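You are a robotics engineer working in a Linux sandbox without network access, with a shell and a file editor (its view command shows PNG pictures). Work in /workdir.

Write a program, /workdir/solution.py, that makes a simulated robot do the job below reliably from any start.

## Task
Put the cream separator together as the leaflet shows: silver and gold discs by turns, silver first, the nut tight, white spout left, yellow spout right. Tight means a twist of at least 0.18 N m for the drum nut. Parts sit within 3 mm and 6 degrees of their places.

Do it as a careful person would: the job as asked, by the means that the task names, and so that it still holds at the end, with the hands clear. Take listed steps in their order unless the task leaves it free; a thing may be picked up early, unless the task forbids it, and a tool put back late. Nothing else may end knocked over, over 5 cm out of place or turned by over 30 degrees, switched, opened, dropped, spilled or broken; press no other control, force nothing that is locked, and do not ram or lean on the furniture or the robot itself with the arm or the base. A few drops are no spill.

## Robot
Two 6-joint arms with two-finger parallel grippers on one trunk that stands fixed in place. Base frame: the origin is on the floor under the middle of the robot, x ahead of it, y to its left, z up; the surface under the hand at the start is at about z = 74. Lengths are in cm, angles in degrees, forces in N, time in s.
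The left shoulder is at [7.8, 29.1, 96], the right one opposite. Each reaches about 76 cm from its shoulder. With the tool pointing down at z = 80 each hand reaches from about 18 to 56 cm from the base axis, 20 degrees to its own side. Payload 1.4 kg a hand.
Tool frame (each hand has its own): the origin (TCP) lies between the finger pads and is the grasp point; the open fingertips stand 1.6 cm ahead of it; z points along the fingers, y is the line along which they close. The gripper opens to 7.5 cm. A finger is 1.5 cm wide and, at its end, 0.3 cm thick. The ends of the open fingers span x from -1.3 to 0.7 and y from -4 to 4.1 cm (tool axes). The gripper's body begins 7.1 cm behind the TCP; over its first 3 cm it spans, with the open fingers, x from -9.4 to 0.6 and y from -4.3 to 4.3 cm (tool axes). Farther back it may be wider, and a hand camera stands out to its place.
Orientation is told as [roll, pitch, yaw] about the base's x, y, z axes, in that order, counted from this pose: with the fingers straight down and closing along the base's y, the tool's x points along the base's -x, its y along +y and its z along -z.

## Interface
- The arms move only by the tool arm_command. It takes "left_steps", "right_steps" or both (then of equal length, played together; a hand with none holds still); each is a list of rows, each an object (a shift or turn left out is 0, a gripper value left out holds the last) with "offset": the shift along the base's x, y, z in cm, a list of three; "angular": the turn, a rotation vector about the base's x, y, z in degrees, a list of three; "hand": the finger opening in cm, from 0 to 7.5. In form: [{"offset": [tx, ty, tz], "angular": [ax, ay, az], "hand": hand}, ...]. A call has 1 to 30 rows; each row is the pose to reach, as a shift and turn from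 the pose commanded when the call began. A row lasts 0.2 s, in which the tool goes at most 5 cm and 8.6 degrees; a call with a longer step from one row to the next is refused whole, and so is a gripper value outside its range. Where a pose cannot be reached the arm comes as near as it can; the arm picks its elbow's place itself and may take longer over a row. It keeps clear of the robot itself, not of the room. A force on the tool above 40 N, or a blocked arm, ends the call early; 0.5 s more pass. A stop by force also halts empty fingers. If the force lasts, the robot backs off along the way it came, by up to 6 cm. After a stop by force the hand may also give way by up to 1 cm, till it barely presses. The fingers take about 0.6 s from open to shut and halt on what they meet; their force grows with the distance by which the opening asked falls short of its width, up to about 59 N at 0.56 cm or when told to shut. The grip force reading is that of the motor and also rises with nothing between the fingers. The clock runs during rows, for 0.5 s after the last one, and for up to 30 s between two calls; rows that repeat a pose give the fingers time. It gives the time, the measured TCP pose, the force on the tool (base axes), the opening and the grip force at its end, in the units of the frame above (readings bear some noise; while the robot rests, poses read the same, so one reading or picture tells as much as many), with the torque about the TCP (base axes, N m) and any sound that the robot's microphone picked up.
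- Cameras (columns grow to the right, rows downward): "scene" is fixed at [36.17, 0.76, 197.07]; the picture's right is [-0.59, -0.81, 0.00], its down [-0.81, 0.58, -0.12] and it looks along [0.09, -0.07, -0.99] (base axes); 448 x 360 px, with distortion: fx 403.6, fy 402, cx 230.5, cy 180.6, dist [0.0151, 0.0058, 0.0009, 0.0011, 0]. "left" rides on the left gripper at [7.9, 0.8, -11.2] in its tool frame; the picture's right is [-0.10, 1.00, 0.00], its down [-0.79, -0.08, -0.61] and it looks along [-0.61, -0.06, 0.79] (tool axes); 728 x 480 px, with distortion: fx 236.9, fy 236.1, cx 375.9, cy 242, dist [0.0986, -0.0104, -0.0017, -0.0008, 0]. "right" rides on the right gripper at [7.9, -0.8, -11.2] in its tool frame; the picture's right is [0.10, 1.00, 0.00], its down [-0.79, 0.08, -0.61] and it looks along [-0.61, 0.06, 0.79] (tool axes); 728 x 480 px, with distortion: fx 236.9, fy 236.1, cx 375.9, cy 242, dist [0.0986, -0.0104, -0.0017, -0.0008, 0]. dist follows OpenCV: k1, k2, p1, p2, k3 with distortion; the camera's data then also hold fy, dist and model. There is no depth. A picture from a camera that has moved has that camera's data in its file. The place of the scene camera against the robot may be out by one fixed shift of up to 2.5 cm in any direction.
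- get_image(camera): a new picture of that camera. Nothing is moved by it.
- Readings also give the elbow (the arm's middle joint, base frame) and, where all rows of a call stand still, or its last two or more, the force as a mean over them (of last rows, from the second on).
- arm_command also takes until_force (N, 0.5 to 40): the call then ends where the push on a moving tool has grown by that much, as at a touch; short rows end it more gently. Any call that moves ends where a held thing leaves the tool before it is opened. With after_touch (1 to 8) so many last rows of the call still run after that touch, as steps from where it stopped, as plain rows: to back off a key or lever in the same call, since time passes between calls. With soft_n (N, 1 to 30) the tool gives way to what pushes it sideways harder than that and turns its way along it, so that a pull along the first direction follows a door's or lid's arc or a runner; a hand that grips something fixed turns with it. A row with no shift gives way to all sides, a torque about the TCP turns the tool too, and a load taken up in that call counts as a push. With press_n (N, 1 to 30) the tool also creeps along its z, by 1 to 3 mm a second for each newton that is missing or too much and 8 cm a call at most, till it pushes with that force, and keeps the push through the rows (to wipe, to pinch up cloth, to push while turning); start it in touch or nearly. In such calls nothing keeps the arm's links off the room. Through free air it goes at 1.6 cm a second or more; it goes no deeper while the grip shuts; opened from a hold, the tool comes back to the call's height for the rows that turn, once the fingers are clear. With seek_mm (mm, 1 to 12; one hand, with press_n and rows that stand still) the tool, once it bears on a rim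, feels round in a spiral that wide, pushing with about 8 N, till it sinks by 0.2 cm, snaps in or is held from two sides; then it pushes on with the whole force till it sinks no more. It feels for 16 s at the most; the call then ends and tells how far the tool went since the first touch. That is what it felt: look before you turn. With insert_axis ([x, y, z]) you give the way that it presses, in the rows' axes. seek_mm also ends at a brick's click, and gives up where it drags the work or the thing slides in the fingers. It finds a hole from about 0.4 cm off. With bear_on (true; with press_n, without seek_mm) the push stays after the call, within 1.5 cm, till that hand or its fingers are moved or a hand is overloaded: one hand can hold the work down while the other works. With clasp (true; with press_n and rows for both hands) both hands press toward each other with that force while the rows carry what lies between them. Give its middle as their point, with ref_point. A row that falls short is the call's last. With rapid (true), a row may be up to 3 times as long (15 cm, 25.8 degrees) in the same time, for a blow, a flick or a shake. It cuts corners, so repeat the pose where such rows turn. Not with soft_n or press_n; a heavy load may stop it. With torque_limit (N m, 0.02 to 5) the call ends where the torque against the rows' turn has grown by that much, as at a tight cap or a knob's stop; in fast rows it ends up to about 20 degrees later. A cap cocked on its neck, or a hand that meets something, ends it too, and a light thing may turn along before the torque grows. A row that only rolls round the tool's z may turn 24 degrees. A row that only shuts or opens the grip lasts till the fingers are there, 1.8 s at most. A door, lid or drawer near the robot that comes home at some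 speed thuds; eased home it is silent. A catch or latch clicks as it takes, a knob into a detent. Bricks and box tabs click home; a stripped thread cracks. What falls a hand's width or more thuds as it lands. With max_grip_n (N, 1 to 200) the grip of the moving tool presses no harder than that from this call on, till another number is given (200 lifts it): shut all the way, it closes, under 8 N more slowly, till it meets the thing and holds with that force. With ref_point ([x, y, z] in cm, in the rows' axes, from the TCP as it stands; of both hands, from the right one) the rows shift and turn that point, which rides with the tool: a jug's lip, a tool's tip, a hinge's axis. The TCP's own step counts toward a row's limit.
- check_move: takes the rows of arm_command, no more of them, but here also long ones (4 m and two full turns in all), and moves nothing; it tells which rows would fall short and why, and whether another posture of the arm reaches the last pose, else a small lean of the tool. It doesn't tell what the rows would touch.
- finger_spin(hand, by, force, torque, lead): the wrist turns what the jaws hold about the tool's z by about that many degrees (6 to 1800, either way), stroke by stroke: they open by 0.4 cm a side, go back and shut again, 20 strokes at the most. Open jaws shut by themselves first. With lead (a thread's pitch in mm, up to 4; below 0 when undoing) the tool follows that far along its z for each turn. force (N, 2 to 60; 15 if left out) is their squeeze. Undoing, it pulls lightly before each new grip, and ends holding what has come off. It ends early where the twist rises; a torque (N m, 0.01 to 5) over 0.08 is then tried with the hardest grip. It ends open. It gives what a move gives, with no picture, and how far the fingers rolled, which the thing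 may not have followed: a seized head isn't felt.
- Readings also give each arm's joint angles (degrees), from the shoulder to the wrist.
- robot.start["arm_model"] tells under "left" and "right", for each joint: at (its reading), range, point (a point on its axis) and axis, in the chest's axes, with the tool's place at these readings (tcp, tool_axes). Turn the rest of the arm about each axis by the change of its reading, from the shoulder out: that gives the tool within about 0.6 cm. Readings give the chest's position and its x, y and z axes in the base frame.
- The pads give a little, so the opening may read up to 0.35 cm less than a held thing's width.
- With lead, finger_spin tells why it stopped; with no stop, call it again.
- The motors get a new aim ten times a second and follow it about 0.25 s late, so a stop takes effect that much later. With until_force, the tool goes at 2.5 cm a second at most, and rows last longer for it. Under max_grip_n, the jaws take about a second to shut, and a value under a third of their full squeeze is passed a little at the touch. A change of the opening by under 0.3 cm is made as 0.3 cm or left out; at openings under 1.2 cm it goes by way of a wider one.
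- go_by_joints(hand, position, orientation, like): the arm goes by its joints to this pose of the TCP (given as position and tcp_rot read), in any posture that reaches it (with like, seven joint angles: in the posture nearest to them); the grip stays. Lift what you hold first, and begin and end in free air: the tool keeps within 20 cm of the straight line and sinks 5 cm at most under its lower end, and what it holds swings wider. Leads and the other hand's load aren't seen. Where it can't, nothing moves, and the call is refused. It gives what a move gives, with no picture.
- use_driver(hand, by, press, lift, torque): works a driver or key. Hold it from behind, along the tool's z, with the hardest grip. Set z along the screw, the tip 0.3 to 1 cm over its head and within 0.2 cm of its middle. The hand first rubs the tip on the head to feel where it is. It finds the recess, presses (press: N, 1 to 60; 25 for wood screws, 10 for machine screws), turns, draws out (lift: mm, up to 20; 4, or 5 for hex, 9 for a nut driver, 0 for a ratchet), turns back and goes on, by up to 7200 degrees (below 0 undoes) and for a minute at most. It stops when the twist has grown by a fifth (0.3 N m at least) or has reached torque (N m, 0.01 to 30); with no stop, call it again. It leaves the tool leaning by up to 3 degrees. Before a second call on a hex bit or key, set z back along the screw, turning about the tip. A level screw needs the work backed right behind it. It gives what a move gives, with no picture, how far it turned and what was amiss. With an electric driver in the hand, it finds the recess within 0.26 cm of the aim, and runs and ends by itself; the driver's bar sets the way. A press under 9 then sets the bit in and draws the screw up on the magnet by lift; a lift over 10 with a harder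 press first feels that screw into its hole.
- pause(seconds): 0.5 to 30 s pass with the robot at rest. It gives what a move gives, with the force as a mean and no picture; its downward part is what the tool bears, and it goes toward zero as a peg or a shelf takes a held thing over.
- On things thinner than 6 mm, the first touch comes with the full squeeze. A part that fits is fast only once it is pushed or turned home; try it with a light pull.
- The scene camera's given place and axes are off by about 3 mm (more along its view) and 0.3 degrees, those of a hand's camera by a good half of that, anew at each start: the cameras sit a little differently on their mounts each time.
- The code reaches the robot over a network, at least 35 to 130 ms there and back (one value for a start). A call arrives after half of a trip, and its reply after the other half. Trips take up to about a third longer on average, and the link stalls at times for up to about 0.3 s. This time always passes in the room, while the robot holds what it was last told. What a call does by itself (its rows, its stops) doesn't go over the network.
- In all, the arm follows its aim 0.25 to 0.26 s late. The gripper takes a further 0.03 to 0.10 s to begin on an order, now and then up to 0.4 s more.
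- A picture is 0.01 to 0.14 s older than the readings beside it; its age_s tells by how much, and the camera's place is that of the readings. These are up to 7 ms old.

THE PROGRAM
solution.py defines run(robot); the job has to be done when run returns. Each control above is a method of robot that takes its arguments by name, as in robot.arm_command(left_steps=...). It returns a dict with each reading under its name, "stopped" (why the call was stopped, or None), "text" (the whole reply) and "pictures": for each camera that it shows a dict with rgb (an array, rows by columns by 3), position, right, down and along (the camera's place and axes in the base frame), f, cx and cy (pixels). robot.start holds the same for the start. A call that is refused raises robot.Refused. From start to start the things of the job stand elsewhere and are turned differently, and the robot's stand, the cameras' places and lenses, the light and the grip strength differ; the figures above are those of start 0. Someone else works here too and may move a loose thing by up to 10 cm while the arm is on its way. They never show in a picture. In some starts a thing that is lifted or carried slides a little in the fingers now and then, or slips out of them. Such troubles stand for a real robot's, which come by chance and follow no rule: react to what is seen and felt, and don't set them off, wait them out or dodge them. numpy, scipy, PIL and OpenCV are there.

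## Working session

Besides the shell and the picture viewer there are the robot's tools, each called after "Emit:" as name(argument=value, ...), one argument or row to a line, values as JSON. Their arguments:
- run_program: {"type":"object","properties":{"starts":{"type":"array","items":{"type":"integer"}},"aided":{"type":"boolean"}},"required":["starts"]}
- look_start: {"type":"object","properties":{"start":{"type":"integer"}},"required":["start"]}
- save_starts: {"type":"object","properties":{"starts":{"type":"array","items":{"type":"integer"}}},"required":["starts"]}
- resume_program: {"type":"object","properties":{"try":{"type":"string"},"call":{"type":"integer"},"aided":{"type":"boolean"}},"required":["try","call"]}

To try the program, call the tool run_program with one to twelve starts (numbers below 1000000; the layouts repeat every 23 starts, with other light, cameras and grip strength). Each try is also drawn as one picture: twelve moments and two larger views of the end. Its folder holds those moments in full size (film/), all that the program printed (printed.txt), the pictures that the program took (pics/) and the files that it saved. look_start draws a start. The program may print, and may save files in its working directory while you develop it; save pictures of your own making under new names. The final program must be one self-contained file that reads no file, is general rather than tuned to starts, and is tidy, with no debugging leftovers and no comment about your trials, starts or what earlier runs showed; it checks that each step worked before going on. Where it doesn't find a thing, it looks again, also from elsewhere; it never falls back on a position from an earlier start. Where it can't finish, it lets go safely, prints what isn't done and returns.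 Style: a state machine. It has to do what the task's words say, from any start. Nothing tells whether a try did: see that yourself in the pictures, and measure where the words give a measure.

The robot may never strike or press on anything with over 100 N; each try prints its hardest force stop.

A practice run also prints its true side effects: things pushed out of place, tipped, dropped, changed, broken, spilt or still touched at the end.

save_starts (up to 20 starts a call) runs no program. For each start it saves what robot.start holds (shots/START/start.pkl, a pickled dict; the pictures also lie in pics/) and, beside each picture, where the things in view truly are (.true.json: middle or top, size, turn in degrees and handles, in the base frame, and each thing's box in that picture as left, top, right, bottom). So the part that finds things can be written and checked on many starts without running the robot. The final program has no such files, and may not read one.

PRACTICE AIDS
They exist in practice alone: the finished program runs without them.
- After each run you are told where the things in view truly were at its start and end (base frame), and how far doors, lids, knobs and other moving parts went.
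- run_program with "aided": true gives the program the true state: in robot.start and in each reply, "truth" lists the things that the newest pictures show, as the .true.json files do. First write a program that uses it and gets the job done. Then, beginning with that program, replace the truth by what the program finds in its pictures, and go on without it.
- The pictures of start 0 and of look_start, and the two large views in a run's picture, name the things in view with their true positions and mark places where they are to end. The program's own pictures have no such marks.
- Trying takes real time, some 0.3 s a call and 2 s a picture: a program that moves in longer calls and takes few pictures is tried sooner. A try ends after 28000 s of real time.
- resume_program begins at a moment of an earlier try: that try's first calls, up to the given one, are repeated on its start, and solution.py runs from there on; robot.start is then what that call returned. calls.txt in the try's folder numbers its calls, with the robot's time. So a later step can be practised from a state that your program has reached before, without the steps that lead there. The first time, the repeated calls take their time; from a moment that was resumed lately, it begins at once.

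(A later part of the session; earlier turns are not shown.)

```bash
cd /workdir; ls; ls src dev runs tmp; cat src/00_head.py; cat src/10_parts.py
```

```text
dev
pics
runs
shots
solution.py
src
start0
tmp
dev:
ba.py
bot2.py
crop.py
e1.py
e2.py
e3.py
e4.py
e5.py
explib.py
kin.py
last.sh
mk.sh
mont.py

runs:
002_start1
004_start0
005_start0
006_start0
007_start0
007_start10
007_start2
008_start0
008_start21
008_start25
009_start3
009_start8

src:
00_head.py
10_parts.py
20_vision.py

tmp:
a.png
ba1.pkl
geo.py
k1.py
m1.png
m2.png
mont.py
s0.png
t1.py
t2.py
t3.py
t4.py
t5.py
t6.py
t7.py
tab.py
"""Assembles the cream separator: a state machine over look, pick, place and check steps."""
import cv2
import numpy as np
from scipy.spatial.transform import Rotation

UP = np.array([0.0, 0.0, 1.0])
TOOL_DOWN = np.diag([-1.0, 1.0, -1.0])


# ---------------------------------------------------------------- geometry

def unit(v):
    return v / np.linalg.norm(v, axis=-1, keepdims=True)


def turn(w):
    """Rotation matrix of a rotation vector (radians)."""
    return cv2.Rodrigues(np.asarray(w, float))[0]


def turn_vector(R):
    return Rotation.from_matrix(R).as_rotvec()


def spin(degrees):
    return turn(UP * np.radians(degrees))


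def turn_onto(a, b):
    """The shortest rotation that takes direction a to direction b."""
    w = np.cross(a, b)
    s = np.linalg.norm(w)
    return np.eye(3) if s < 1e-9 else turn(w / s * np.arctan2(s, a @ b))


def heading(v):
    return np.degrees(np.arctan2(v[1], v[0]))


def level(degrees):
    return np.array([np.cos(np.radians(degrees)), np.sin(np.radians(degrees)), 0.0])


def wrap(degrees, period=360.0):
    return (degrees + period / 2) % period - period / 2


def angle_between(a, b):
    return np.degrees(np.arctan2(np.linalg.norm(np.cross(a, b)), a @ b))


def tool_axes(azimuth, tilt, roll=0.0):
    """The tool leaning from straight down toward an azimuth, then rolled about the fingers."""
    return Rotation.from_euler("zyz", [roll, -tilt, azimuth], degrees=True).as_matrix() @ TOOL_DOWN


class Pose:
    """A rigid placement: position p and rotation R."""

    def __init__(self, p=(0, 0, 0), R=None):
        self.p = np.array(p, float)
        self.R = np.eye(3) if R is None else np.array(R, float)

    def __mul__(self, other):
        return Pose(self.p + self.R @ other.p, self.R @ other.R)

    def __call__(self, points):
        return np.asarray(points, float) @ self.R.T + self.p

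    def inverse(self):
        return Pose(-self.R.T @ self.p, self.R.T)

    def shifted(self, d):
        return Pose(self.p + np.asarray(d, float), self.R)

    def turned(self, R, about):
        return Pose(about + R @ (self.p - about), R @ self.R)

    def toward(self, other, share):
        w = turn_vector(other.R @ self.R.T)
        return Pose(self.p + share * (other.p - self.p), turn(share * w) @ self.R)

    @property
    def axis(self):
        return self.R[:, 2]

    @property
    def yaw(self):
        return heading(self.R[:, 0])
PROFILES = {
 "disc": [(0.85,1.5,0),(2.6,0,0),(2.75,0,.5),(2.75,0.18,1),(1.27,1.7,1),(0.85,1.7,1)],
 "neck": [(0.85,1.5,0),(2.6,0,0),(2.75,0,.5),(2.75,0.18,1),(1.27,1.7,.5),(1.27,2.8,1),(0.85,2.8,1)],
 "foot": [(0,0,0),(3.35,0,.5),(3.35,0.9,1),(2.35,0.9,1),(1.1,2.1,.5),(1.1,2.4,1),(0.75,2.4,.3),(0.75,8.0,.5),(0.55,8.2,0),(0.55,9.55,.3),(0.45,9.7,1),(0,9.7,0)],
 "hood": [(0.8,6,0),(3.05,4.2,0),(3.05,0,0),(3.25,0,.5),(3.25,4.3,1),(1.7,6.1,.5),(1.7,7.2,1),(0.8,7.2,1)],
 "nut": [(0.6,0,0),(1.48,0,.5),(1.48,1.4,1),(0.6,1.4,1)],
 "stand": [(0,0,0),(7.5,0,1),(7.5,0.9,.5),(7.0,1.3,.5),(5.0,1.3,.3),(4.8,7.6,.3),(5.6,8.9,.3),(5.6,11.5,1),(5.3,11.8,.5),(5.1,11.8,1),(5.1,10.0,.3),(0,10.0,0)],
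 "white": [(3.6,0,1),(5.6,0,0),(5.8,0.3,1),(5.8,5.3,1),(5.55,5.6,.5),(5.4,5.6,1),(5.4,1.0,.5),(3.9,1.0,0),(3.9,2.0,1),(3.6,2.0,1)],
 "yellow": [(2.3,0.7,1),(5.6,0,0),(5.8,0.3,1),(5.8,4.3,1),(5.55,4.6,.5),(5.4,4.6,1),(5.4,1.0,.5),(2.3,1.0,1)],
 "chamber": [(0,0.5,0),(5.6,0,0),(5.85,0.3,1),(5.85,4.0,1),(5.5,4.0,1),(5.5,0.9,.5),(3.2,0.9,.3),(3.2,1.5,1),(2.9,1.5,1),(2.9,0.9,.5),(0,0.9,0)],
 "float": [(0,0,0),(2.6,0,1),(2.6,1.0,.7),(2.4,1.2,.7),(0.75,1.2,.3),(0.75,2.6,.5),(0.55,2.8,.7),(0,2.8,0)],
 "plug": [(0,0,0),(0.55,0,0),(0.55,8.5,0),(1.25,8.5,1),(1.25,10.5,.5),(1.05,10.7,1),(0,10.7,0)],
 "bowl": [(0.6,0,0),(5.3,0,.5),(5.3,0.9,.5),(8.0,3.8,.7),(8.0,9.0,1),(7.75,9.0,1),(7.75,3.9,.7),(5.0,1.2,.5),(1.0,1.2,0),(1.0,3.5,1),(0.6,3.5,1)],
}
```

```bash
cd /workdir; cat src/20_vision.py; cat dev/kin.py; cat dev/bot2.py; cat dev/mk.sh dev/last.sh dev/mont.py dev/crop.py
```

```text
# ---------------------------------------------------------------- pictures and edge fitting

# Outline of the left hand in its own picture, shut and wide open; the right hand is its mirror image.
FINGER_OUTLINES = np.array([
    [[[375, 209], [380, 225], [385, 330], [313, 330], [317, 300], [365, 238]],
     [[316, 214], [322, 228], [321, 360], [209, 328], [217, 313], [290, 243]]],
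    [[[378, 209], [372, 222], [372, 330], [445, 330], [432, 287], [388, 237]],
     [[440, 203], [438, 215], [449, 330], [577, 330], [540, 292], [470, 238]]]], float)
PALM_OUTLINE = np.array([[205, 318], [585, 305], [585, 480], [205, 480]], float)


class View:
    """One picture with its lens and the pose of its camera (x right, y down, z along)."""

    def __init__(self, picture, hand=None, opening=None):
        self.rgb = np.ascontiguousarray(picture["rgb"])
        self.focal = np.array([picture["f"], picture.get("fy", picture["f"])], float)
        self.centre = np.array([picture["cx"], picture["cy"]], float)
        self.dist = np.array(picture.get("dist", np.zeros(5)), float)
        u, _, v = np.linalg.svd(np.array([picture["right"], picture["down"], picture["along"]], float).T)
        self.pose = Pose(picture["position"], u @ v)
        self.size = np.array(self.rgb.shape[1::-1])
        self.tone = self.tones(self.rgb)
        self.free = np.ones(self.rgb.shape[:2], np.uint8)
        if hand:
            share = opening / 7.5
            for outline in [f[0] + share * (f[1] - f[0]) for f in FINGER_OUTLINES] + [PALM_OUTLINE]:
                outline = outline * [1, 1] if hand == "left" else outline * [-1, 1] + [2 * self.centre[0], 0]
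                cv2.fillPoly(self.free, [np.round(outline).astype(np.int32)], 0)
            self.free = cv2.erode(self.free, np.ones((9, 9), np.uint8))
        self.free[:3], self.free[-3:], self.free[:, :3], self.free[:, -3:] = 0, 0, 0, 0

    @staticmethod
    def tones(rgb):
        """Brightness and two colour differences, scaled so that the bright table is near 1."""
        soft = cv2.GaussianBlur(rgb.astype(np.float32), (0, 0), 0.5)
        r, g, b = cv2.split(soft / max(float(np.percentile(soft[::4, ::4, 1], 90)), 100.0))
        return cv2.merge([(r + g + b) / 3, 0.9 * (r - g), 0.7 * ((r + g) / 2 - b)])

    def project(self, points):
        """Pixels of points in the base frame; what lies outside the lens's field gets a far pixel."""
        c = (points - self.pose.p) @ self.pose.R
        depth = np.maximum(c[..., 2], 1e-3)
        x, y = c[..., 0] / depth, c[..., 1] / depth
        r2 = np.minimum(x * x + y * y, 4.0)
        k1, k2, p1, p2, k3 = self.dist
        k = 1 + r2 * (k1 + r2 * (k2 + r2 * k3))
        uv = np.stack([x * k + 2 * p1 * x * y + p2 * (r2 + 2 * x * x),
                       y * k + 2 * p2 * x * y + p1 * (r2 + 2 * y * y)], -1)
        return np.where(r2[..., None] < 4.0, uv * self.focal + self.centre, -1e3)

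    def rays(self, pixels):
        K = np.array([[self.focal[0], 0, self.centre[0]], [0, self.focal[1], self.centre[1]], [0, 0, 1]])
        xy = cv2.undistortPoints(np.asarray(pixels, float).reshape(-1, 1, 2), K, self.dist)[:, 0]
        return unit(np.c_[xy, np.ones(len(xy))] @ self.pose.R.T)

    def sees(self, pixels):
        i = np.clip(np.round(pixels).astype(int), 0, self.size - 1)
        return self.free[i[..., 1], i[..., 0]] > 0

    @staticmethod
    def lookup(image, pixels):
        """Bilinear values of an image at an array of pixels of any shape."""
        flat = pixels.reshape(-1, 2).astype(np.float32)
        padded = np.zeros((-(-len(flat) // 512) * 512 or 512, 2), np.float32)
        padded[:len(flat)] = flat
        out = cv2.remap(image, padded.reshape(-1, 512, 2), None, cv2.INTER_LINEAR, borderMode=cv2.BORDER_REPLICATE)
        return out.reshape(len(padded), -1)[:len(flat)].reshape(pixels.shape[:-1] + image.shape[2:])

    def edge_strips(self, pixels, normals, reach):
        """Offsets along each normal; the step in tone there, the brightness, and whether it shows."""
        s = np.arange(-reach - 1.5, reach + 1.6, 0.5)
        line = pixels[:, None] + s[:, None] * normals[:, None]
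        side = 1.2 * normals[:, None, ::-1] * [1, -1]
        tone = sum(self.lookup(self.tone, line + k * side) for k in (-1, 0, 1)) / 3
        strength = np.linalg.norm(tone[:, 3:] - tone[:, :-3], axis=2)
        clear = self.sees(line)
        return (s[3:] + s[:-3]) / 2, strength, (tone[:, 3:, 0] + tone[:, :-3, 0]) / 2, clear[:, 3:] & clear[:, :-3]

    def edge_peaks(self, pixels, normals, reach):
        """For each point: the offsets of the edges near it, and how telling each one is (0 to 1)."""
        s, g, bright, clear = self.edge_strips(pixels, normals, reach)
        a, b, c = g[:, :-2], g[:, 1:-1], g[:, 2:]
        peak = (b > a) & (b >= c) & clear[:, 1:-1]
        offsets = s[1:-1] + 0.25 * (a - c) / np.minimum(a - 2 * b + c, -1e-6) * peak
        return offsets, peak * b * b / (b * b + (0.06 * (bright[:, 1:-1] + 0.2)) ** 2)


class Shape:
    """A body of revolution: a closed profile of (radius, height, weight of the edge at that corner)."""

    def __init__(self, profile):
        self.profile = np.array(profile, float)
        self.radius, self.height = self.profile[:, :2].max(0)

    def hides(self, eye, points):
        """Which points lie behind the body as seen from the eye (all in the body's frame)."""
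        (r0, z0), (r1, z1) = self.profile[:, :2].T, np.roll(self.profile[:, :2], -1, 0).T
        z1 = np.where(abs(z1 - z0) < 1e-3, z0 + 1e-3, z1)
        d = unit(eye - points)
        slope = (r1 - r0) / (z1 - z0)
        r = r0 + slope * (points[:, 2:] - z0)
        dr = slope * d[:, 2:]
        a = (d[:, :2] ** 2).sum(1)[:, None] - dr * dr
        b = (d[:, :2] * points[:, :2]).sum(1)[:, None] - r * dr
        c = (points[:, :2] ** 2).sum(1)[:, None] - r * r
        det = b * b - a * c
        root = np.sqrt(np.maximum(det, 0))
        far = np.linalg.norm(eye - points, axis=1)[:, None]
        hidden = np.zeros(len(points), bool)
        for sign in (-1, 1):
            t = (-b + sign * root) / np.where(abs(a) < 1e-9, 1e-9, a)
            u = (points[:, 2:] + t * d[:, 2:] - z0) / (z1 - z0)
            hidden |= ((det > 0) & (t > 0.08) & (t < far) & (u >= 0) & (u <= 1)).any(1)
        return hidden

    def outline(self, eye, spacing):
        """Points, tangents, weights and profile places of the edges that show from the eye."""
        found = []
        far, bearing = np.hypot(eye[0], eye[1]), np.arctan2(eye[1], eye[0])
        for i, (r, z, weight) in enumerate(self.profile):
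            if weight > 0:
                n = int(np.clip(2 * np.pi * r / spacing, 12, 140))
                a = bearing + (np.arange(n) + 0.5) * 2 * np.pi / n
                c, s, one = np.cos(a), np.sin(a), np.ones(n)
                found.append(np.c_[r * c, r * s, z * one, -s, c, 0 * one, weight * one, i * one])
            r1, z1 = self.profile[(i + 1) % len(self.profile), :2]
            if z1 - z < 0.35 or far < 1e-3:
                continue
            grazing = (r - (r1 - r) / (z1 - z) * (z - eye[2])) / far
            if abs(grazing) < 0.97:
                n = int(np.clip(np.hypot(r1 - r, z1 - z) / spacing, 2, 40))
                u = (np.arange(n) + 0.5) / n
                for a in bearing + np.array([-1, 1]) * np.arccos(grazing):
                    c, s, rr, one = np.cos(a), np.sin(a), r + u * (r1 - r), np.ones(n)
                    along = unit(np.array([(r1 - r) * c, (r1 - r) * s, z1 - z]))
                    found.append(np.c_[rr * c, rr * s, z + u * (z1 - z), np.outer(one, along), one, i + u])
        found = np.vstack(found)
        lifted = found[:, :3] + 0.01 * unit(found[:, :3] * [1, 1, 0] + 1e-9)
        found = found[~self.hides(eye, lifted)]
        return found[:, :3], found[:, 3:6], found[:, 6], found[:, 7]


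class Trace:
    """A body's expected edges in one view, and the picture's edges near them."""

    def __init__(self, view, shape, pose, reach, others=(), pitch=4.0):
        eye = pose.inverse()(view.pose.p)
        spacing = pitch * np.linalg.norm(eye - UP * shape.height / 2) / view.focal[0]
        local, tangents, weights, places = shape.outline(eye, spacing)
        points = pose(local)
        pixels = view.project(points)
        along = view.project(pose(local + 0.02 * tangents)) - pixels
        keep = view.sees(pixels) & (np.linalg.norm(along, axis=1) > 0.004 * pitch / spacing)
        for other, other_pose in others:
            back = other_pose.inverse()
            keep[keep] = ~other.hides(back(view.pose.p), back(points[keep]))
        self.count = int(keep.sum())
        self.points, self.local, self.pixels = points[keep], local[keep], pixels[keep]
        self.weights, self.places = weights[keep], places[keep]
        self.normals = unit(along[keep])[:, ::-1] * [1, -1]
        moved = view.project(self.points[:, None] + 0.01 * np.eye(3)) - self.pixels[:, None]
        self.slope = np.einsum("nij,nj->ni", moved, self.normals) / 0.01
        self.offsets, self.telling = view.edge_peaks(self.pixels, self.normals, reach)

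    def jacobian(self, about):
        """Pixels along each normal per shift of the body and per turn of it about a point."""
        return np.c_[self.slope, np.cross(self.points - about, self.slope)]

    def pull(self, shift, blur):
        """Where the nearby edges draw each point, and how firmly."""
        w = self.telling * np.exp(-0.5 * ((self.offsets - shift[:, None]) / blur) ** 2)
        total = w.sum(1)
        return (w * self.offsets).sum(1) / (total + 1e-9), self.weights * total / (total + 0.25)

    def match(self):
        """The share of the expected edges that the picture shows, from 0 to 1."""
        w = self.telling * np.exp(-0.5 * (self.offsets / 0.8) ** 2)
        return float((self.weights * w.max(1, initial=0)).sum() / (self.weights.sum() + 5.0))


def edge_map(view, shape, centres, R=np.eye(3), pitch=6.0):
    """How well the picture's edges fit the body at each of some places that lie close together."""
    if not hasattr(view, "tensor"):
        gx, gy = (cv2.Sobel(view.tone, cv2.CV_32F, *d, scale=1.5 / 8) for d in ((1, 0), (0, 1)))
        xx, xy, yy = (gx * gx).sum(2), (gx * gy).sum(2), (gy * gy).sum(2)
        energy = xx + yy + (0.05 * (view.tone[..., 0] + 0.2)) ** 2
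        view.tensor = cv2.GaussianBlur(np.dstack([xx - yy, 2 * xy]) / energy[..., None], (0, 0), 1.0)
    middle = Pose(centres.mean(0), R)
    eye = middle.inverse()(view.pose.p)
    local, tangents, weights, _ = shape.outline(eye, pitch * np.linalg.norm(eye) / view.focal[0])
    along = view.project(middle(local + 0.02 * tangents)) - view.project(middle(local))
    t = along / (np.linalg.norm(along, axis=1, keepdims=True) + 1e-9)
    facing = np.c_[t[:, 1] ** 2 - t[:, 0] ** 2, -2 * t[:, 0] * t[:, 1]]
    pixels = view.project(centres[:, None] + local @ R.T)
    w = weights * view.sees(pixels)
    return (w * (view.lookup(view.tensor, pixels) * facing).sum(2)).sum(1) / (w.sum(1) + 0.25 * weights.sum() + 1)


def grid_round(centre, reach, step):
    s = np.arange(-reach, reach + 1e-6, step)
    return centre + np.stack([*np.meshgrid(s, s), np.zeros((len(s), len(s)))], -1).reshape(-1, 3)
import numpy as np
from scipy.spatial.transform import Rotation as Rot
def rotv(w):
    return cv2.Rodrigues(np.asarray(w,float))[0]
def logR(R): return cv2.Rodrigues(R)[0].ravel()
JJ=[0,1,3,4,5,6]
class Kin:
    def __init__(s,m,chest=(0,0,96.),axes=np.eye(3)):
        A=np.array(axes).T; c=np.array(chest)
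        s.q0=np.radians(np.array(m['at'])[JJ]); s.rng=np.radians(np.array(m['range'])[JJ])
        s.pt=np.array(m['point'])[JJ]@A.T+c; s.ax=np.array(m['axis'])[JJ]@A.T; s.ax/=np.linalg.norm(s.ax,axis=1)[:,None]
        s.p0=A@np.array(m['tcp'])+c; u,_,v=np.linalg.svd(A@np.array(m['tool_axes']).T); s.R0=u@v
    def chain(s,q):
        R=np.eye(3);t=np.zeros(3);P=[];A=[]
        for i in range(6):
            P.append(R@s.pt[i]+t);A.append(R@s.ax[i])
            Ri=rotv(s.ax[i]*(q[i]-s.q0[i])); t=t+R@(s.pt[i]-Ri@s.pt[i]); R=R@Ri
        return R@s.p0+t,R@s.R0,np.array(P),np.array(A)
    def fk(s,q): return s.chain(q)[:2]
    def jac(s,q):
        p,R,P,A=s.chain(q); return np.vstack([np.cross(A,p-P).T,A.T])
    def ik(s,p,R,q,n=40):
        q=np.array(q,float); W=np.array([1,1,1,20,20,20.])
        for i in range(n):
            pp,RR,P,A=s.chain(q); e=np.r_[p-pp,logR(R@RR.T)]*W
            if np.linalg.norm(e)<1e-3: break
            J=np.vstack([np.cross(A,pp-P).T,A.T])*W[:,None]
            dq=np.linalg.solve(J.T@J+np.eye(6)*0.5,J.T@e); dq*=min(1,0.4/np.abs(dq).max())
            q=np.clip(q+dq,s.rng[:,0],s.rng[:,1]); q[2]=max(q[2],np.radians(16))
        return q,np.linalg.norm(e)
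def tilted(az,tilt,roll=0):
    # tool pointing toward azimuth az, tilted from straight down; closing axis level
    return Rot.from_euler('zyz',[roll,-tilt,az],degrees=True).as_matrix()@np.diag([-1.,1,-1])
class Bot2(Bot):
    def __init__(s,robot):
        super().__init__(robot); st=robot.start
        s.K={h:Kin(st['arm_model'][h],st['chest position'],st['chest axes']) for h in('left','right')}
        s.qc={h:s.q(h) for h in s.K}
    def q(s,h): return np.radians(np.array(s.last[h+'_joint angles'])[JJ])
    def rows(s,h,qs,hand=None,**k):
        p0,Rc=s.K[h].fk(s.qc[h]); rows=[]
        for q in qs:
            p,R=s.K[h].fk(q); r={'offset':list(p-p0),'angular':list(np.degrees(logR(R@Rc.T)))}
            if hand is not None: r['hand']=hand
            rows.append(r)
        r=s.call('arm_command',**{h+'_steps':rows},**k); s.qc[h]=np.array(qs[-1]); return r
    def goq(s,h,q,hold=0,step=3.,**k):
        q0=s.qc[h]; P=[s.K[h].fk(q0+(q-q0)*t) for t in np.linspace(0,1,9)]
        m=max(max(np.linalg.norm(a[0]-b[0])/step,np.degrees(np.linalg.norm(logR(a[1]@b[1].T)))/6) for a,b in zip(P,P[1:]))
        n=int(max(1,np.ceil(m*8)))
        if n+hold>30:
            s.goq(h,(q+q0)/2,step=step,**k); return s.goq(h,q,hold,step,**k)
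        return s.rows(h,[q0+(q-q0)*min(1,i/n) for i in range(1,n+1+hold)],**k)
    def ik(s,h,p,R):
        q,e=s.K[h].ik(np.array(p,float),R,s.qc[h])
        if e>0.02: print('IK short',e,p)
        return q
    def gop(s,h,p,R,**k): return s.goq(h,s.ik(h,p,R),**k)
    def line(s,h,p,R,n=None,hold=0,**k):
        p0,Rc=s.K[h].fk(s.qc[h]); w=logR(R@Rc.T); p=np.array(p,float)
        n=n or int(max(1,np.ceil(np.linalg.norm(p-p0)/2),np.ceil(np.degrees(np.linalg.norm(w))/5)))
        qs=[s.ik(h,p0+(p-p0)*i/n,rotv(w*i/n)@Rc) for i in range(1,n+1)]
        return s.rows(h,qs+[qs[-1]]*hold,**k)
    def err(s,h): return np.degrees(s.q(h)-s.qc[h]).round(1)
    def az(s,h,p): return np.degrees(np.arctan2(p[1]-(30 if h=='left' else -30),p[0]-6))
#!/bin/bash
cat /workdir/dev/explib.py /workdir/dev/kin.py /workdir/dev/bot2.py "$@" > /workdir/solution.py
#!/bin/bash
d=$(ls -d /workdir/runs/*|tail -1); echo $d; cut -c1-${1:-200} $d/printed.txt
import sys,pickle,cv2,numpy as np
# mont.py run idx,idx,... [scale] [cols] [x0,y0,x1,y1]
d=pickle.load(open(sys.argv[1]+'/data.pkl','rb'))
idx=[int(x) for x in sys.argv[2].split(',')]
sc=float(sys.argv[3]) if len(sys.argv)>3 else 1
cols=int(sys.argv[4]) if len(sys.argv)>4 else 2
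box=[int(x) for x in sys.argv[5].split(',')] if len(sys.argv)>5 else [0,0,728,360]
ims=[]
for i in idx:
    im=d['pics'][i]['pic']['rgb'][:,:,::-1]
    if im.shape[1]!=728:
        c=np.zeros((480,728,3),np.uint8); c[:im.shape[0],:im.shape[1]]=im; im=c
    im=cv2.resize(im[box[1]:box[3],box[0]:box[2]],None,fx=sc,fy=sc,interpolation=cv2.INTER_CUBIC)
    cv2.putText(im,str(i),(5,20),0,0.7,(0,255,0),2); ims.append(im)
while len(ims)%cols: ims.append(ims[0]*0)
cv2.imwrite('/workdir/tmp/a.png',np.vstack([np.hstack(ims[i:i+cols]) for i in range(0,len(ims),cols)]))
import sys,pickle,cv2,numpy as np
# crop.py run size  idx:x,y,z,rad ...   -> perspective-corrected crops aimed at a 3D point, upright
def aimed(p,X,rad,S):
    C=np.array(p['position']);d=np.array(X)-C;D=np.linalg.norm(d);z=d/D
    x=np.cross(z,[0,0,1.]);x/=np.linalg.norm(x);y=np.cross(z,x)
    g=(np.arange(S)-S/2+.5)/(S/2)*rad/D;u,v=np.meshgrid(g,g)
    r=z+u[...,None]*x+v[...,None]*y
    c=r@np.array([p['right'],p['down'],p['along']]).T
    K=np.array([[p['f'],0,p['cx']],[0,p['fy'],p['cy']],[0,0,1]])
    m=cv2.projectPoints(c.reshape(-1,3),np.zeros(3),np.zeros(3),K,np.array(p['dist'],float))[0].reshape(S,S,2).astype(np.float32)
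    return cv2.remap(p['rgb'][:,:,::-1].copy(),m[...,0],m[...,1],cv2.INTER_CUBIC)
if __name__=='__main__':
    d=pickle.load(open(sys.argv[1]+'/data.pkl','rb'));S=int(sys.argv[2]);ims=[]
    for a in sys.argv[3:]:
        i,v=a.split(':');v=[float(x) for x in v.split(',')]
        im=aimed(d['pics'][int(i)]['pic'],v[:3],v[3],S)
        im=(255*(im/255.)**0.7).astype(np.uint8)
        cv2.putText(im,i,(5,20),0,0.7,(0,255,0),2);ims.append(im)
    cols=min(len(ims),1800//S)
    while len(ims)%cols: ims.append(ims[0]*0)
    cv2.imwrite('/workdir/tmp/a.png',np.vstack([np.hstack(ims[i:i+cols]) for i in range(0,len(ims),cols)]))
```

View /workdir/start0/pics/000_scene.png

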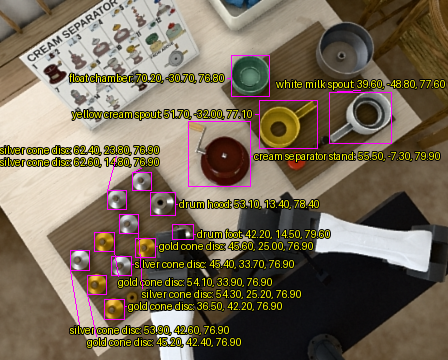

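```bash
cd /workdir; cat dev/explib.py; cat dev/ba.py; cat dev/e4.py
```

```text
import numpy as np, time, cv2, pickle, os
from scipy.spatial.transform import Rotation as Rot
R0=np.diag([-1.,1,-1])
def rpy2R(a): return Rot.from_euler('xyz',a,degrees=True).as_matrix()@R0
def R2rpy(R): return Rot.from_matrix(R@R0).as_euler('xyz',degrees=True)
class Bot:
    def __init__(s,robot):
        s.r=robot; s.last=robot.start; s.log=[]; s.pics=[]
    def pose(s,h): return np.array(s.last[h+'_position']),rpy2R(s.last[h+'_tcp_rot'])
    def call(s,name,**k):
        r=getattr(s.r,name)(**k)
        if 'left_position' in r: s.last=r
        s.log.append((name,k,{a:b for a,b in r.items() if a!='pictures'}))
        return r
    def rel(s,h,d=(0,0,0),w=(0,0,0),hand=None,step=3.5,hold=0,**k):
        d=np.array(d,float);w=np.array(w,float)
        n=int(max(1,np.ceil(np.linalg.norm(d)/step),np.ceil(np.linalg.norm(w)/7)))
        n=min(n,30-hold)
        rows=[{'offset':list(d*min(i,n)/n),'angular':list(w*min(i,n)/n)} for i in range(1,n+1+hold)]
        if hand is not None:
            for r in rows: r['hand']=hand
        return s.call('arm_command',**{h+'_steps':rows},**k)
    def go(s,h,p,rpy=None,R=None,it=1,**k):
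        for i in range(it):
            p0,Rc=s.pose(h)
            Rt=R if R is not None else (rpy2R(rpy) if rpy is not None else Rc)
            r=s.rel(h,np.array(p)-p0,Rot.from_matrix(Rt@Rc.T).as_rotvec(degrees=True),**k)
        return r
    def show(s,h,tag=''):
        l=s.last
        print(tag,'t',l['time'],l[h+'_position'],l[h+'_tcp_rot'],'F',l[h+'_ft_force'],'T',l[h+'_torque'],'w',l[h+'_grip_width'],l[h+'_gripper_force'],'q',l[h+'_joint angles'],l['stopped'] or '',{k:v for k,v in l.items() if not k.startswith(('left_','right_','chest','text','time','stopped','pictures','truth','arm_model')) and 'joints allow' not in k} or '')
    def pic(s,c,tag=''):
        r=s.r.get_image(camera=c); p=r['pictures'][c]
        s.pics.append(dict(cam=c,tag=tag,pic=p,truth=r.get('truth'),read={a:b for a,b in s.last.items() if a not in('pictures','truth')}))
        return p
    def save(s):
        pickle.dump(dict(log=s.log,pics=s.pics,model=s.r.start.get('arm_model')),open('data.pkl','wb'))
import pickle,json,sys
for f in ['00_head','20_vision','10_parts']: exec(open(f'/workdir/src/{f}.py').read())
np.set_printoptions(suppress=True,linewidth=200,precision=2)
NAMES={'cream separator stand':'stand','drum foot':'foot','silver cone disc':'disc','gold cone disc':'disc','blue neck disc':'neck','drum hood':'hood','white milk spout':'white','yellow cream spout':'yellow','float chamber':'chamber'}
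def truth(s):
    T={}
    for c in ['scene','left','right']:
        for t in json.load(open(f'/workdir/shots/{s}/pics/000_{c}.true.json'))['things']: T[tuple(t['centre'])]=t
    out=[]
    for t in T.values():
        k=NAMES[t['name']];p=np.array(t['centre']);p[2]=t['foot_top_z'][0]
        if k=='white': p-=3.85*level(t['yaw']+180)
        if k=='yellow': p-=3.85*level(t['yaw'])
        if k=='stand': pass
        out.append([k,Pose(p,spin(t['yaw'])),t])
    return out
def loadviews(run):
    d=pickle.load(open(run+'/data.pkl','rb'));V=[]
    for p in d['pics']:
        h=p['cam'];v=View(p['pic'],h if h!='scene' else None,p['read'].get(h+'_grip_width'));v.hand=h;v.read=p['read'];v.given=v.pose;V.append(v)
    return V,d
def aimed(v,X,rad,S,traces=(),gam=0.7):
    C=v.pose.p;d=np.array(X)-C;D=np.linalg.norm(d);z=d/D
    x=unit(np.cross(z,UP));y=np.cross(z,x)
    g=(np.arange(S)-S/2+.5)/(S/2)*rad/D;a,b=np.meshgrid(g,g)
    m=v.project(C+z+a[...,None]*x+b[...,None]*y).astype(np.float32)
    im=cv2.remap(v.rgb[:,:,::-1].copy(),m,None,cv2.INTER_CUBIC);im=(255*(im/255.)**gam).astype(np.uint8)
    for P in traces:
        c=(P-C)@np.array([x,y,z]).T;uv=c[:,:2]/c[:,2:]*D/rad*S/2+S/2-.5
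        for u in uv: cv2.circle(im,(int(u[0]*8),int(u[1]*8)),7,(255,0,255),-1,cv2.LINE_AA,3)
    return im
def sheet(ims,cols=4,name='/workdir/tmp/a.png'):
    ims=list(ims);cols=min(cols,len(ims))
    while len(ims)%cols: ims.append(ims[0]*0)
    cv2.imwrite(name,np.vstack([np.hstack(ims[i:i+cols]) for i in range(0,len(ims),cols)]))
def label(im,t): cv2.putText(im,str(t),(4,16),0,0.55,(0,255,0),2);return im
def fitcam(v,objs,SH,blurs=(8,6,4,3,2,1.5,1,0.8)):
    for blur in blurs:
        tr=[Trace(v,SH[k],P,2.5*blur+1) for k,P,*_ in objs];tr=[t for t in tr if t.count>10]
        if not tr: return 0,0
        x=np.zeros(6);J=[t.jacobian(v.pose.p) for t in tr]
        for it in range(4):
            H=np.diag([.3]*3+[100.]*3);g=np.zeros(6)
            for t,j in zip(tr,J):
                m,w=t.pull(j@x,blur);w=w/blur**2;H+=j.T@(j*w[:,None]);g+=j.T@(w*m)
            x=np.linalg.solve(H,g)
        v.pose=Pose(v.pose.p-x[:3],turn(-x[3:])@v.pose.R)
    tr=[Trace(v,SH[k],P,3) for k,P,*_ in objs];n=sum(t.count for t in tr)
    return sum(t.match()*t.count for t in tr)/max(n,1),n
def truth2(s):
    O=truth(s)
    for o in O:
        if o[0]=='stand': o[1].p-=3.0*level(o[2]['yaw']+90)
    return O
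def ties(pr):
    idx={};M=[]
    for i,(r,z,w) in enumerate(pr):
        M.append([idx.setdefault(('r',r),len(idx)),idx.setdefault(('z',z),len(idx))])
    return np.array(M),list(idx)
def bundle(sets,PR,blurs,fixed,geo=True,TI=None):
    # sets: list of (views, objs); objs: [kind,pose,truth or None, set of views to skip]
    for blur in blurs:
        SH={k:Shape(v) for k,v in PR.items()}
        n=0;go={}
        for k in PR: go[k]=n;n+=len(TI[k][1])
        ng=n;off=[]
        for V,O in sets: off.append((n,n+6*len(V)));n+=6*len(V)+3*len(O)
        prior=np.zeros(n);pm=np.zeros(n)
        for k in PR:
            for j,key in enumerate(TI[k][1]):
                prior[go[k]+j]=1e7 if (not geo or key[1]==0 or key in fixed.get(k,())) else 30
        blocks=[]
        for (V,O),(a,b) in zip(sets,off):
            for j,o in enumerate(O):
                prior[b+3*j:b+3*j+3]=[1e3,1e3,1e5] if o[2] else [.1,.1,1e5]
                if o[2]: pm[b+3*j:b+3*j+2]=(o[3]-o[1].p)[:2]
            for i,v in enumerate(V):
                prior[a+6*i:a+6*i+6]=[10]*3+[1e4]*3
                pm[a+6*i:a+6*i+6]=np.r_[v.pose.p-v.prior.p,turn_vector(v.pose.R@v.prior.R.T)]
                v.sc=[]
                for j,o in enumerate(O):
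                    if not v.sees(v.project(o[1].p+UP*SH[o[0]].height/2+SH[o[0]].radius*np.array([[1,0,0],[-1,0,0],[0,1,0],[0,-1,0]]))).any(): continue
                    if np.linalg.norm(o[1].p-v.pose.p)>20+3*SH[o[0]].radius or (i,j) in o[4]: continue
                    oth=[(SH[q[0]],q[1]) for q in O if q is not o and np.linalg.norm(q[1].p-o[1].p)<18 and np.linalg.norm(q[1].p-v.pose.p)<np.linalg.norm(o[1].p-v.pose.p)+2]
                    t=Trace(v,SH[o[0]],o[1],2.5*blur+1,oth)
                    if t.count<15: continue
                    v.sc.append((j,t.match(),t.count))
                    if blur<1.6 and t.match()<0.25: continue
                    M,keys=TI[o[0]];G=np.zeros((t.count,len(keys)))
                    i0=np.floor(t.places).astype(int);u=t.places-i0;i1=(i0+1)%len(M)
                    rad=unit(t.local*[1,1,0])@o[1].R.T;jr=(rad*t.slope).sum(1);jz=t.slope@o[1].axis;ar=np.arange(t.count)
                    for ii,ww in((i0,1-u),(i1,u)):
                        np.add.at(G,(ar,M[ii,0]),ww*jr);np.add.at(G,(ar,M[ii,1]),ww*jz)
                    blocks.append((t,np.c_[t.jacobian(v.pose.p),t.slope,G],np.r_[a+6*i+np.arange(6),b+3*j+np.arange(3),go[o[0]]+np.arange(len(keys))]))
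        x=np.zeros(n)
        for it in range(3):
            H=np.diag(prior);g=prior*pm
            for t,J,ix in blocks:
                m,w=t.pull(J@x[ix],blur);w=w/blur**2;H[np.ix_(ix,ix)]+=J.T@(J*w[:,None]);g[ix]+=J.T@(w*m)
            x=np.linalg.solve(H,g)
        for k in PR: PR[k]=np.array(PR[k],float);PR[k][:,:2]+=x[go[k]+TI[k][0]]
        for (V,O),(a,b) in zip(sets,off):
            for i,v in enumerate(V): d=x[a+6*i:a+6*i+6];v.pose=Pose(v.pose.p-d[:3],turn(-d[3:])@v.pose.R)
            for j,o in enumerate(O): o[1].p+=x[b+3*j:b+3*j+3]
        print('blur',blur,'match %.3f'%np.mean([t.match() for t,_,_ in blocks]),len(blocks))
def readq(v): return np.radians(np.array(v.read[v.hand+'_joint angles'])[[0,1,3,4,5,6]])
def evidence(items,shape,px=45,pad=.5,zmin=-.5):
    # items: (view,pose); returns picture of edge evidence in (r,z)
    r=np.arange(0.2,shape.radius+pad,1/px);z=np.arange(shape.height+pad,zmin,-1/px);r,z=np.meshgrid(r,z)
    acc=np.zeros(r.shape);cnt=np.zeros(r.shape)+3
    for v,P in items:
        gx,gy=(cv2.Sobel(v.tone,cv2.CV_32F,*d,scale=1.5/8) for d in((1,0),(0,1)))
        T=np.dstack([(gx*gx).sum(2),(gx*gy).sum(2),(gy*gy).sum(2)])/((v.tone[...,0]+.3)**2)[...,None]
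        wv=(15/np.linalg.norm(v.pose.p-P.p))**2
        for a in np.random.rand()+np.arange(0,6.28,.2):
            c,s=np.cos(a),np.sin(a);X=P(np.dstack([r*c,r*s,z])[::3,::3]);uv=v.project(X)
            t=v.project(X+P.R@[-.02*s,.02*c,0])-uv;t/=np.linalg.norm(t,axis=2,keepdims=True)+1e-9
            ok=v.sees(uv)
            if ok.mean()<.8: continue
            big=lambda m:cv2.warpAffine(m.astype(np.float32),np.array([[3,0,0],[0,3,0.]]),r.shape[::-1],borderMode=cv2.BORDER_REPLICATE)
            uv=big(uv);t=big(t);S=v.lookup(T,uv)
            gn=S[...,0]*t[...,1]**2-2*S[...,1]*t[...,0]*t[...,1]+S[...,2]*t[...,0]**2
            e=np.minimum(np.sqrt(np.maximum(2*gn-S[...,0]-S[...,2],0)),.25);ok=big(ok)
            acc+=wv*e*ok;cnt+=wv*ok
    e=(acc/cnt).astype(np.float32);e=e-0.7*cv2.GaussianBlur(e,(0,0),px/5);im=cv2.cvtColor((255*np.clip(e/e.max(),0,1)**.8).astype(np.uint8),cv2.COLOR_GRAY2BGR)
    f=lambda a,b:(int(round((a-.2)*px)),int(round((shape.height+pad-b)*px)))
    for a in np.arange(1,shape.radius+pad):
        for b in np.arange(0,shape.height+pad): cv2.circle(im,f(a,b),1,(0,200,0),-1)
    for a,b,w in shape.profile: cv2.circle(im,f(a,b),2,(255,0,255) if w else (255,128,0),-1)
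    pk=(e==cv2.dilate(e,np.ones((7,7))))&(e>.3*e.max())
    return im,[(round(float(a),2),round(float(b),2),round(float(c/e.max()),1)) for a,b,c in zip(r[pk],z[pk],e[pk])]
def padcat(ims):
    H=max(i.shape[0] for i in ims);return np.hstack([np.pad(i,((H-i.shape[0],0),(0,4),(0,0)),constant_values=60) for i in ims])
def run(robot):
    b=Bot2(robot); rng=np.random.default_rng(1)
    def view(h,p,t,daz=0,roll=0):
        R=tilted(b.az(h,p)+daz,t,roll); q,e=b.K[h].ik(np.array(p,float),R,b.qc[h])
        if e>0.02 or abs(q[3])>1.5: print('skip',h,p,t); return
        b.goq(h,q,hold=3); b.pic(h)
    b.gop('left',[40,12,95],tilted(0,0),hold=3)
    b.gop('right',[42,-8,108],tilted(80,65),hold=3); b.pic('right'); b.show('left'); b.pic('left')
    b.gop('right',[36,-4,103],tilted(85,65),hold=3); b.pic('right'); b.pic('left')
    b.gop('right',[30,-45,100],tilted(-20,10))
    h='left'
    for a in [([50,30,98],25),([56,30,92],30,0,30),([56,30,92],30,0,-30),([45,32,92],5),([42,35,88],0),([50,36,86],15),([54,36,86],35),([60,26,86],35),([50,38,88],30,50),([50,24,92],30,-40),([42,40,92],25,0,60),([42,28,95],10,0,-60),([38,25,100],5),([48,40,96],25),([56,15,94],35),([58,15,89],35),([48,14,92],15),([45,17,91],30),([40,30,90],10),([38,36,84],10),([39,36,84],30),([34,24,86],10),([36,24,86],30),([45,10,98],25),([55,0,94],40),([50,0,90],40),([45,5,100],25),([35,5,98],10),([35,35,100],10)]:
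        view(h,*a)
    h='right'
    for a in [([48,-40,98],25),([56,-35,92],30,0,30),([56,-35,92],30,0,-30),([45,-32,92],5),([52,-30,90],25),([52,-30,90],40),([64,-31,88],42),([66,-31,86],45),([50,-30,92],30,50),([50,-45,94],30,-40),([42,-52,92],10),([38,-50,90],30),([42,-30,92],25,0,60),([42,-28,95],10,0,-60),([43,-27,90],15),([38,-26,86],30),([40,-36,94],15),([38,-38,92],35),([52,-52,96],35),([54,-53,92],35),([50,-50,90],45),([50,-18,100],30),([54,-10,94],30),([50,-10,92],40),([45,-13,86],35),([45,-5,100],25),([35,-5,98],10),([50,-12,98],30)]:
        view(h,*a)
    b.save()
```

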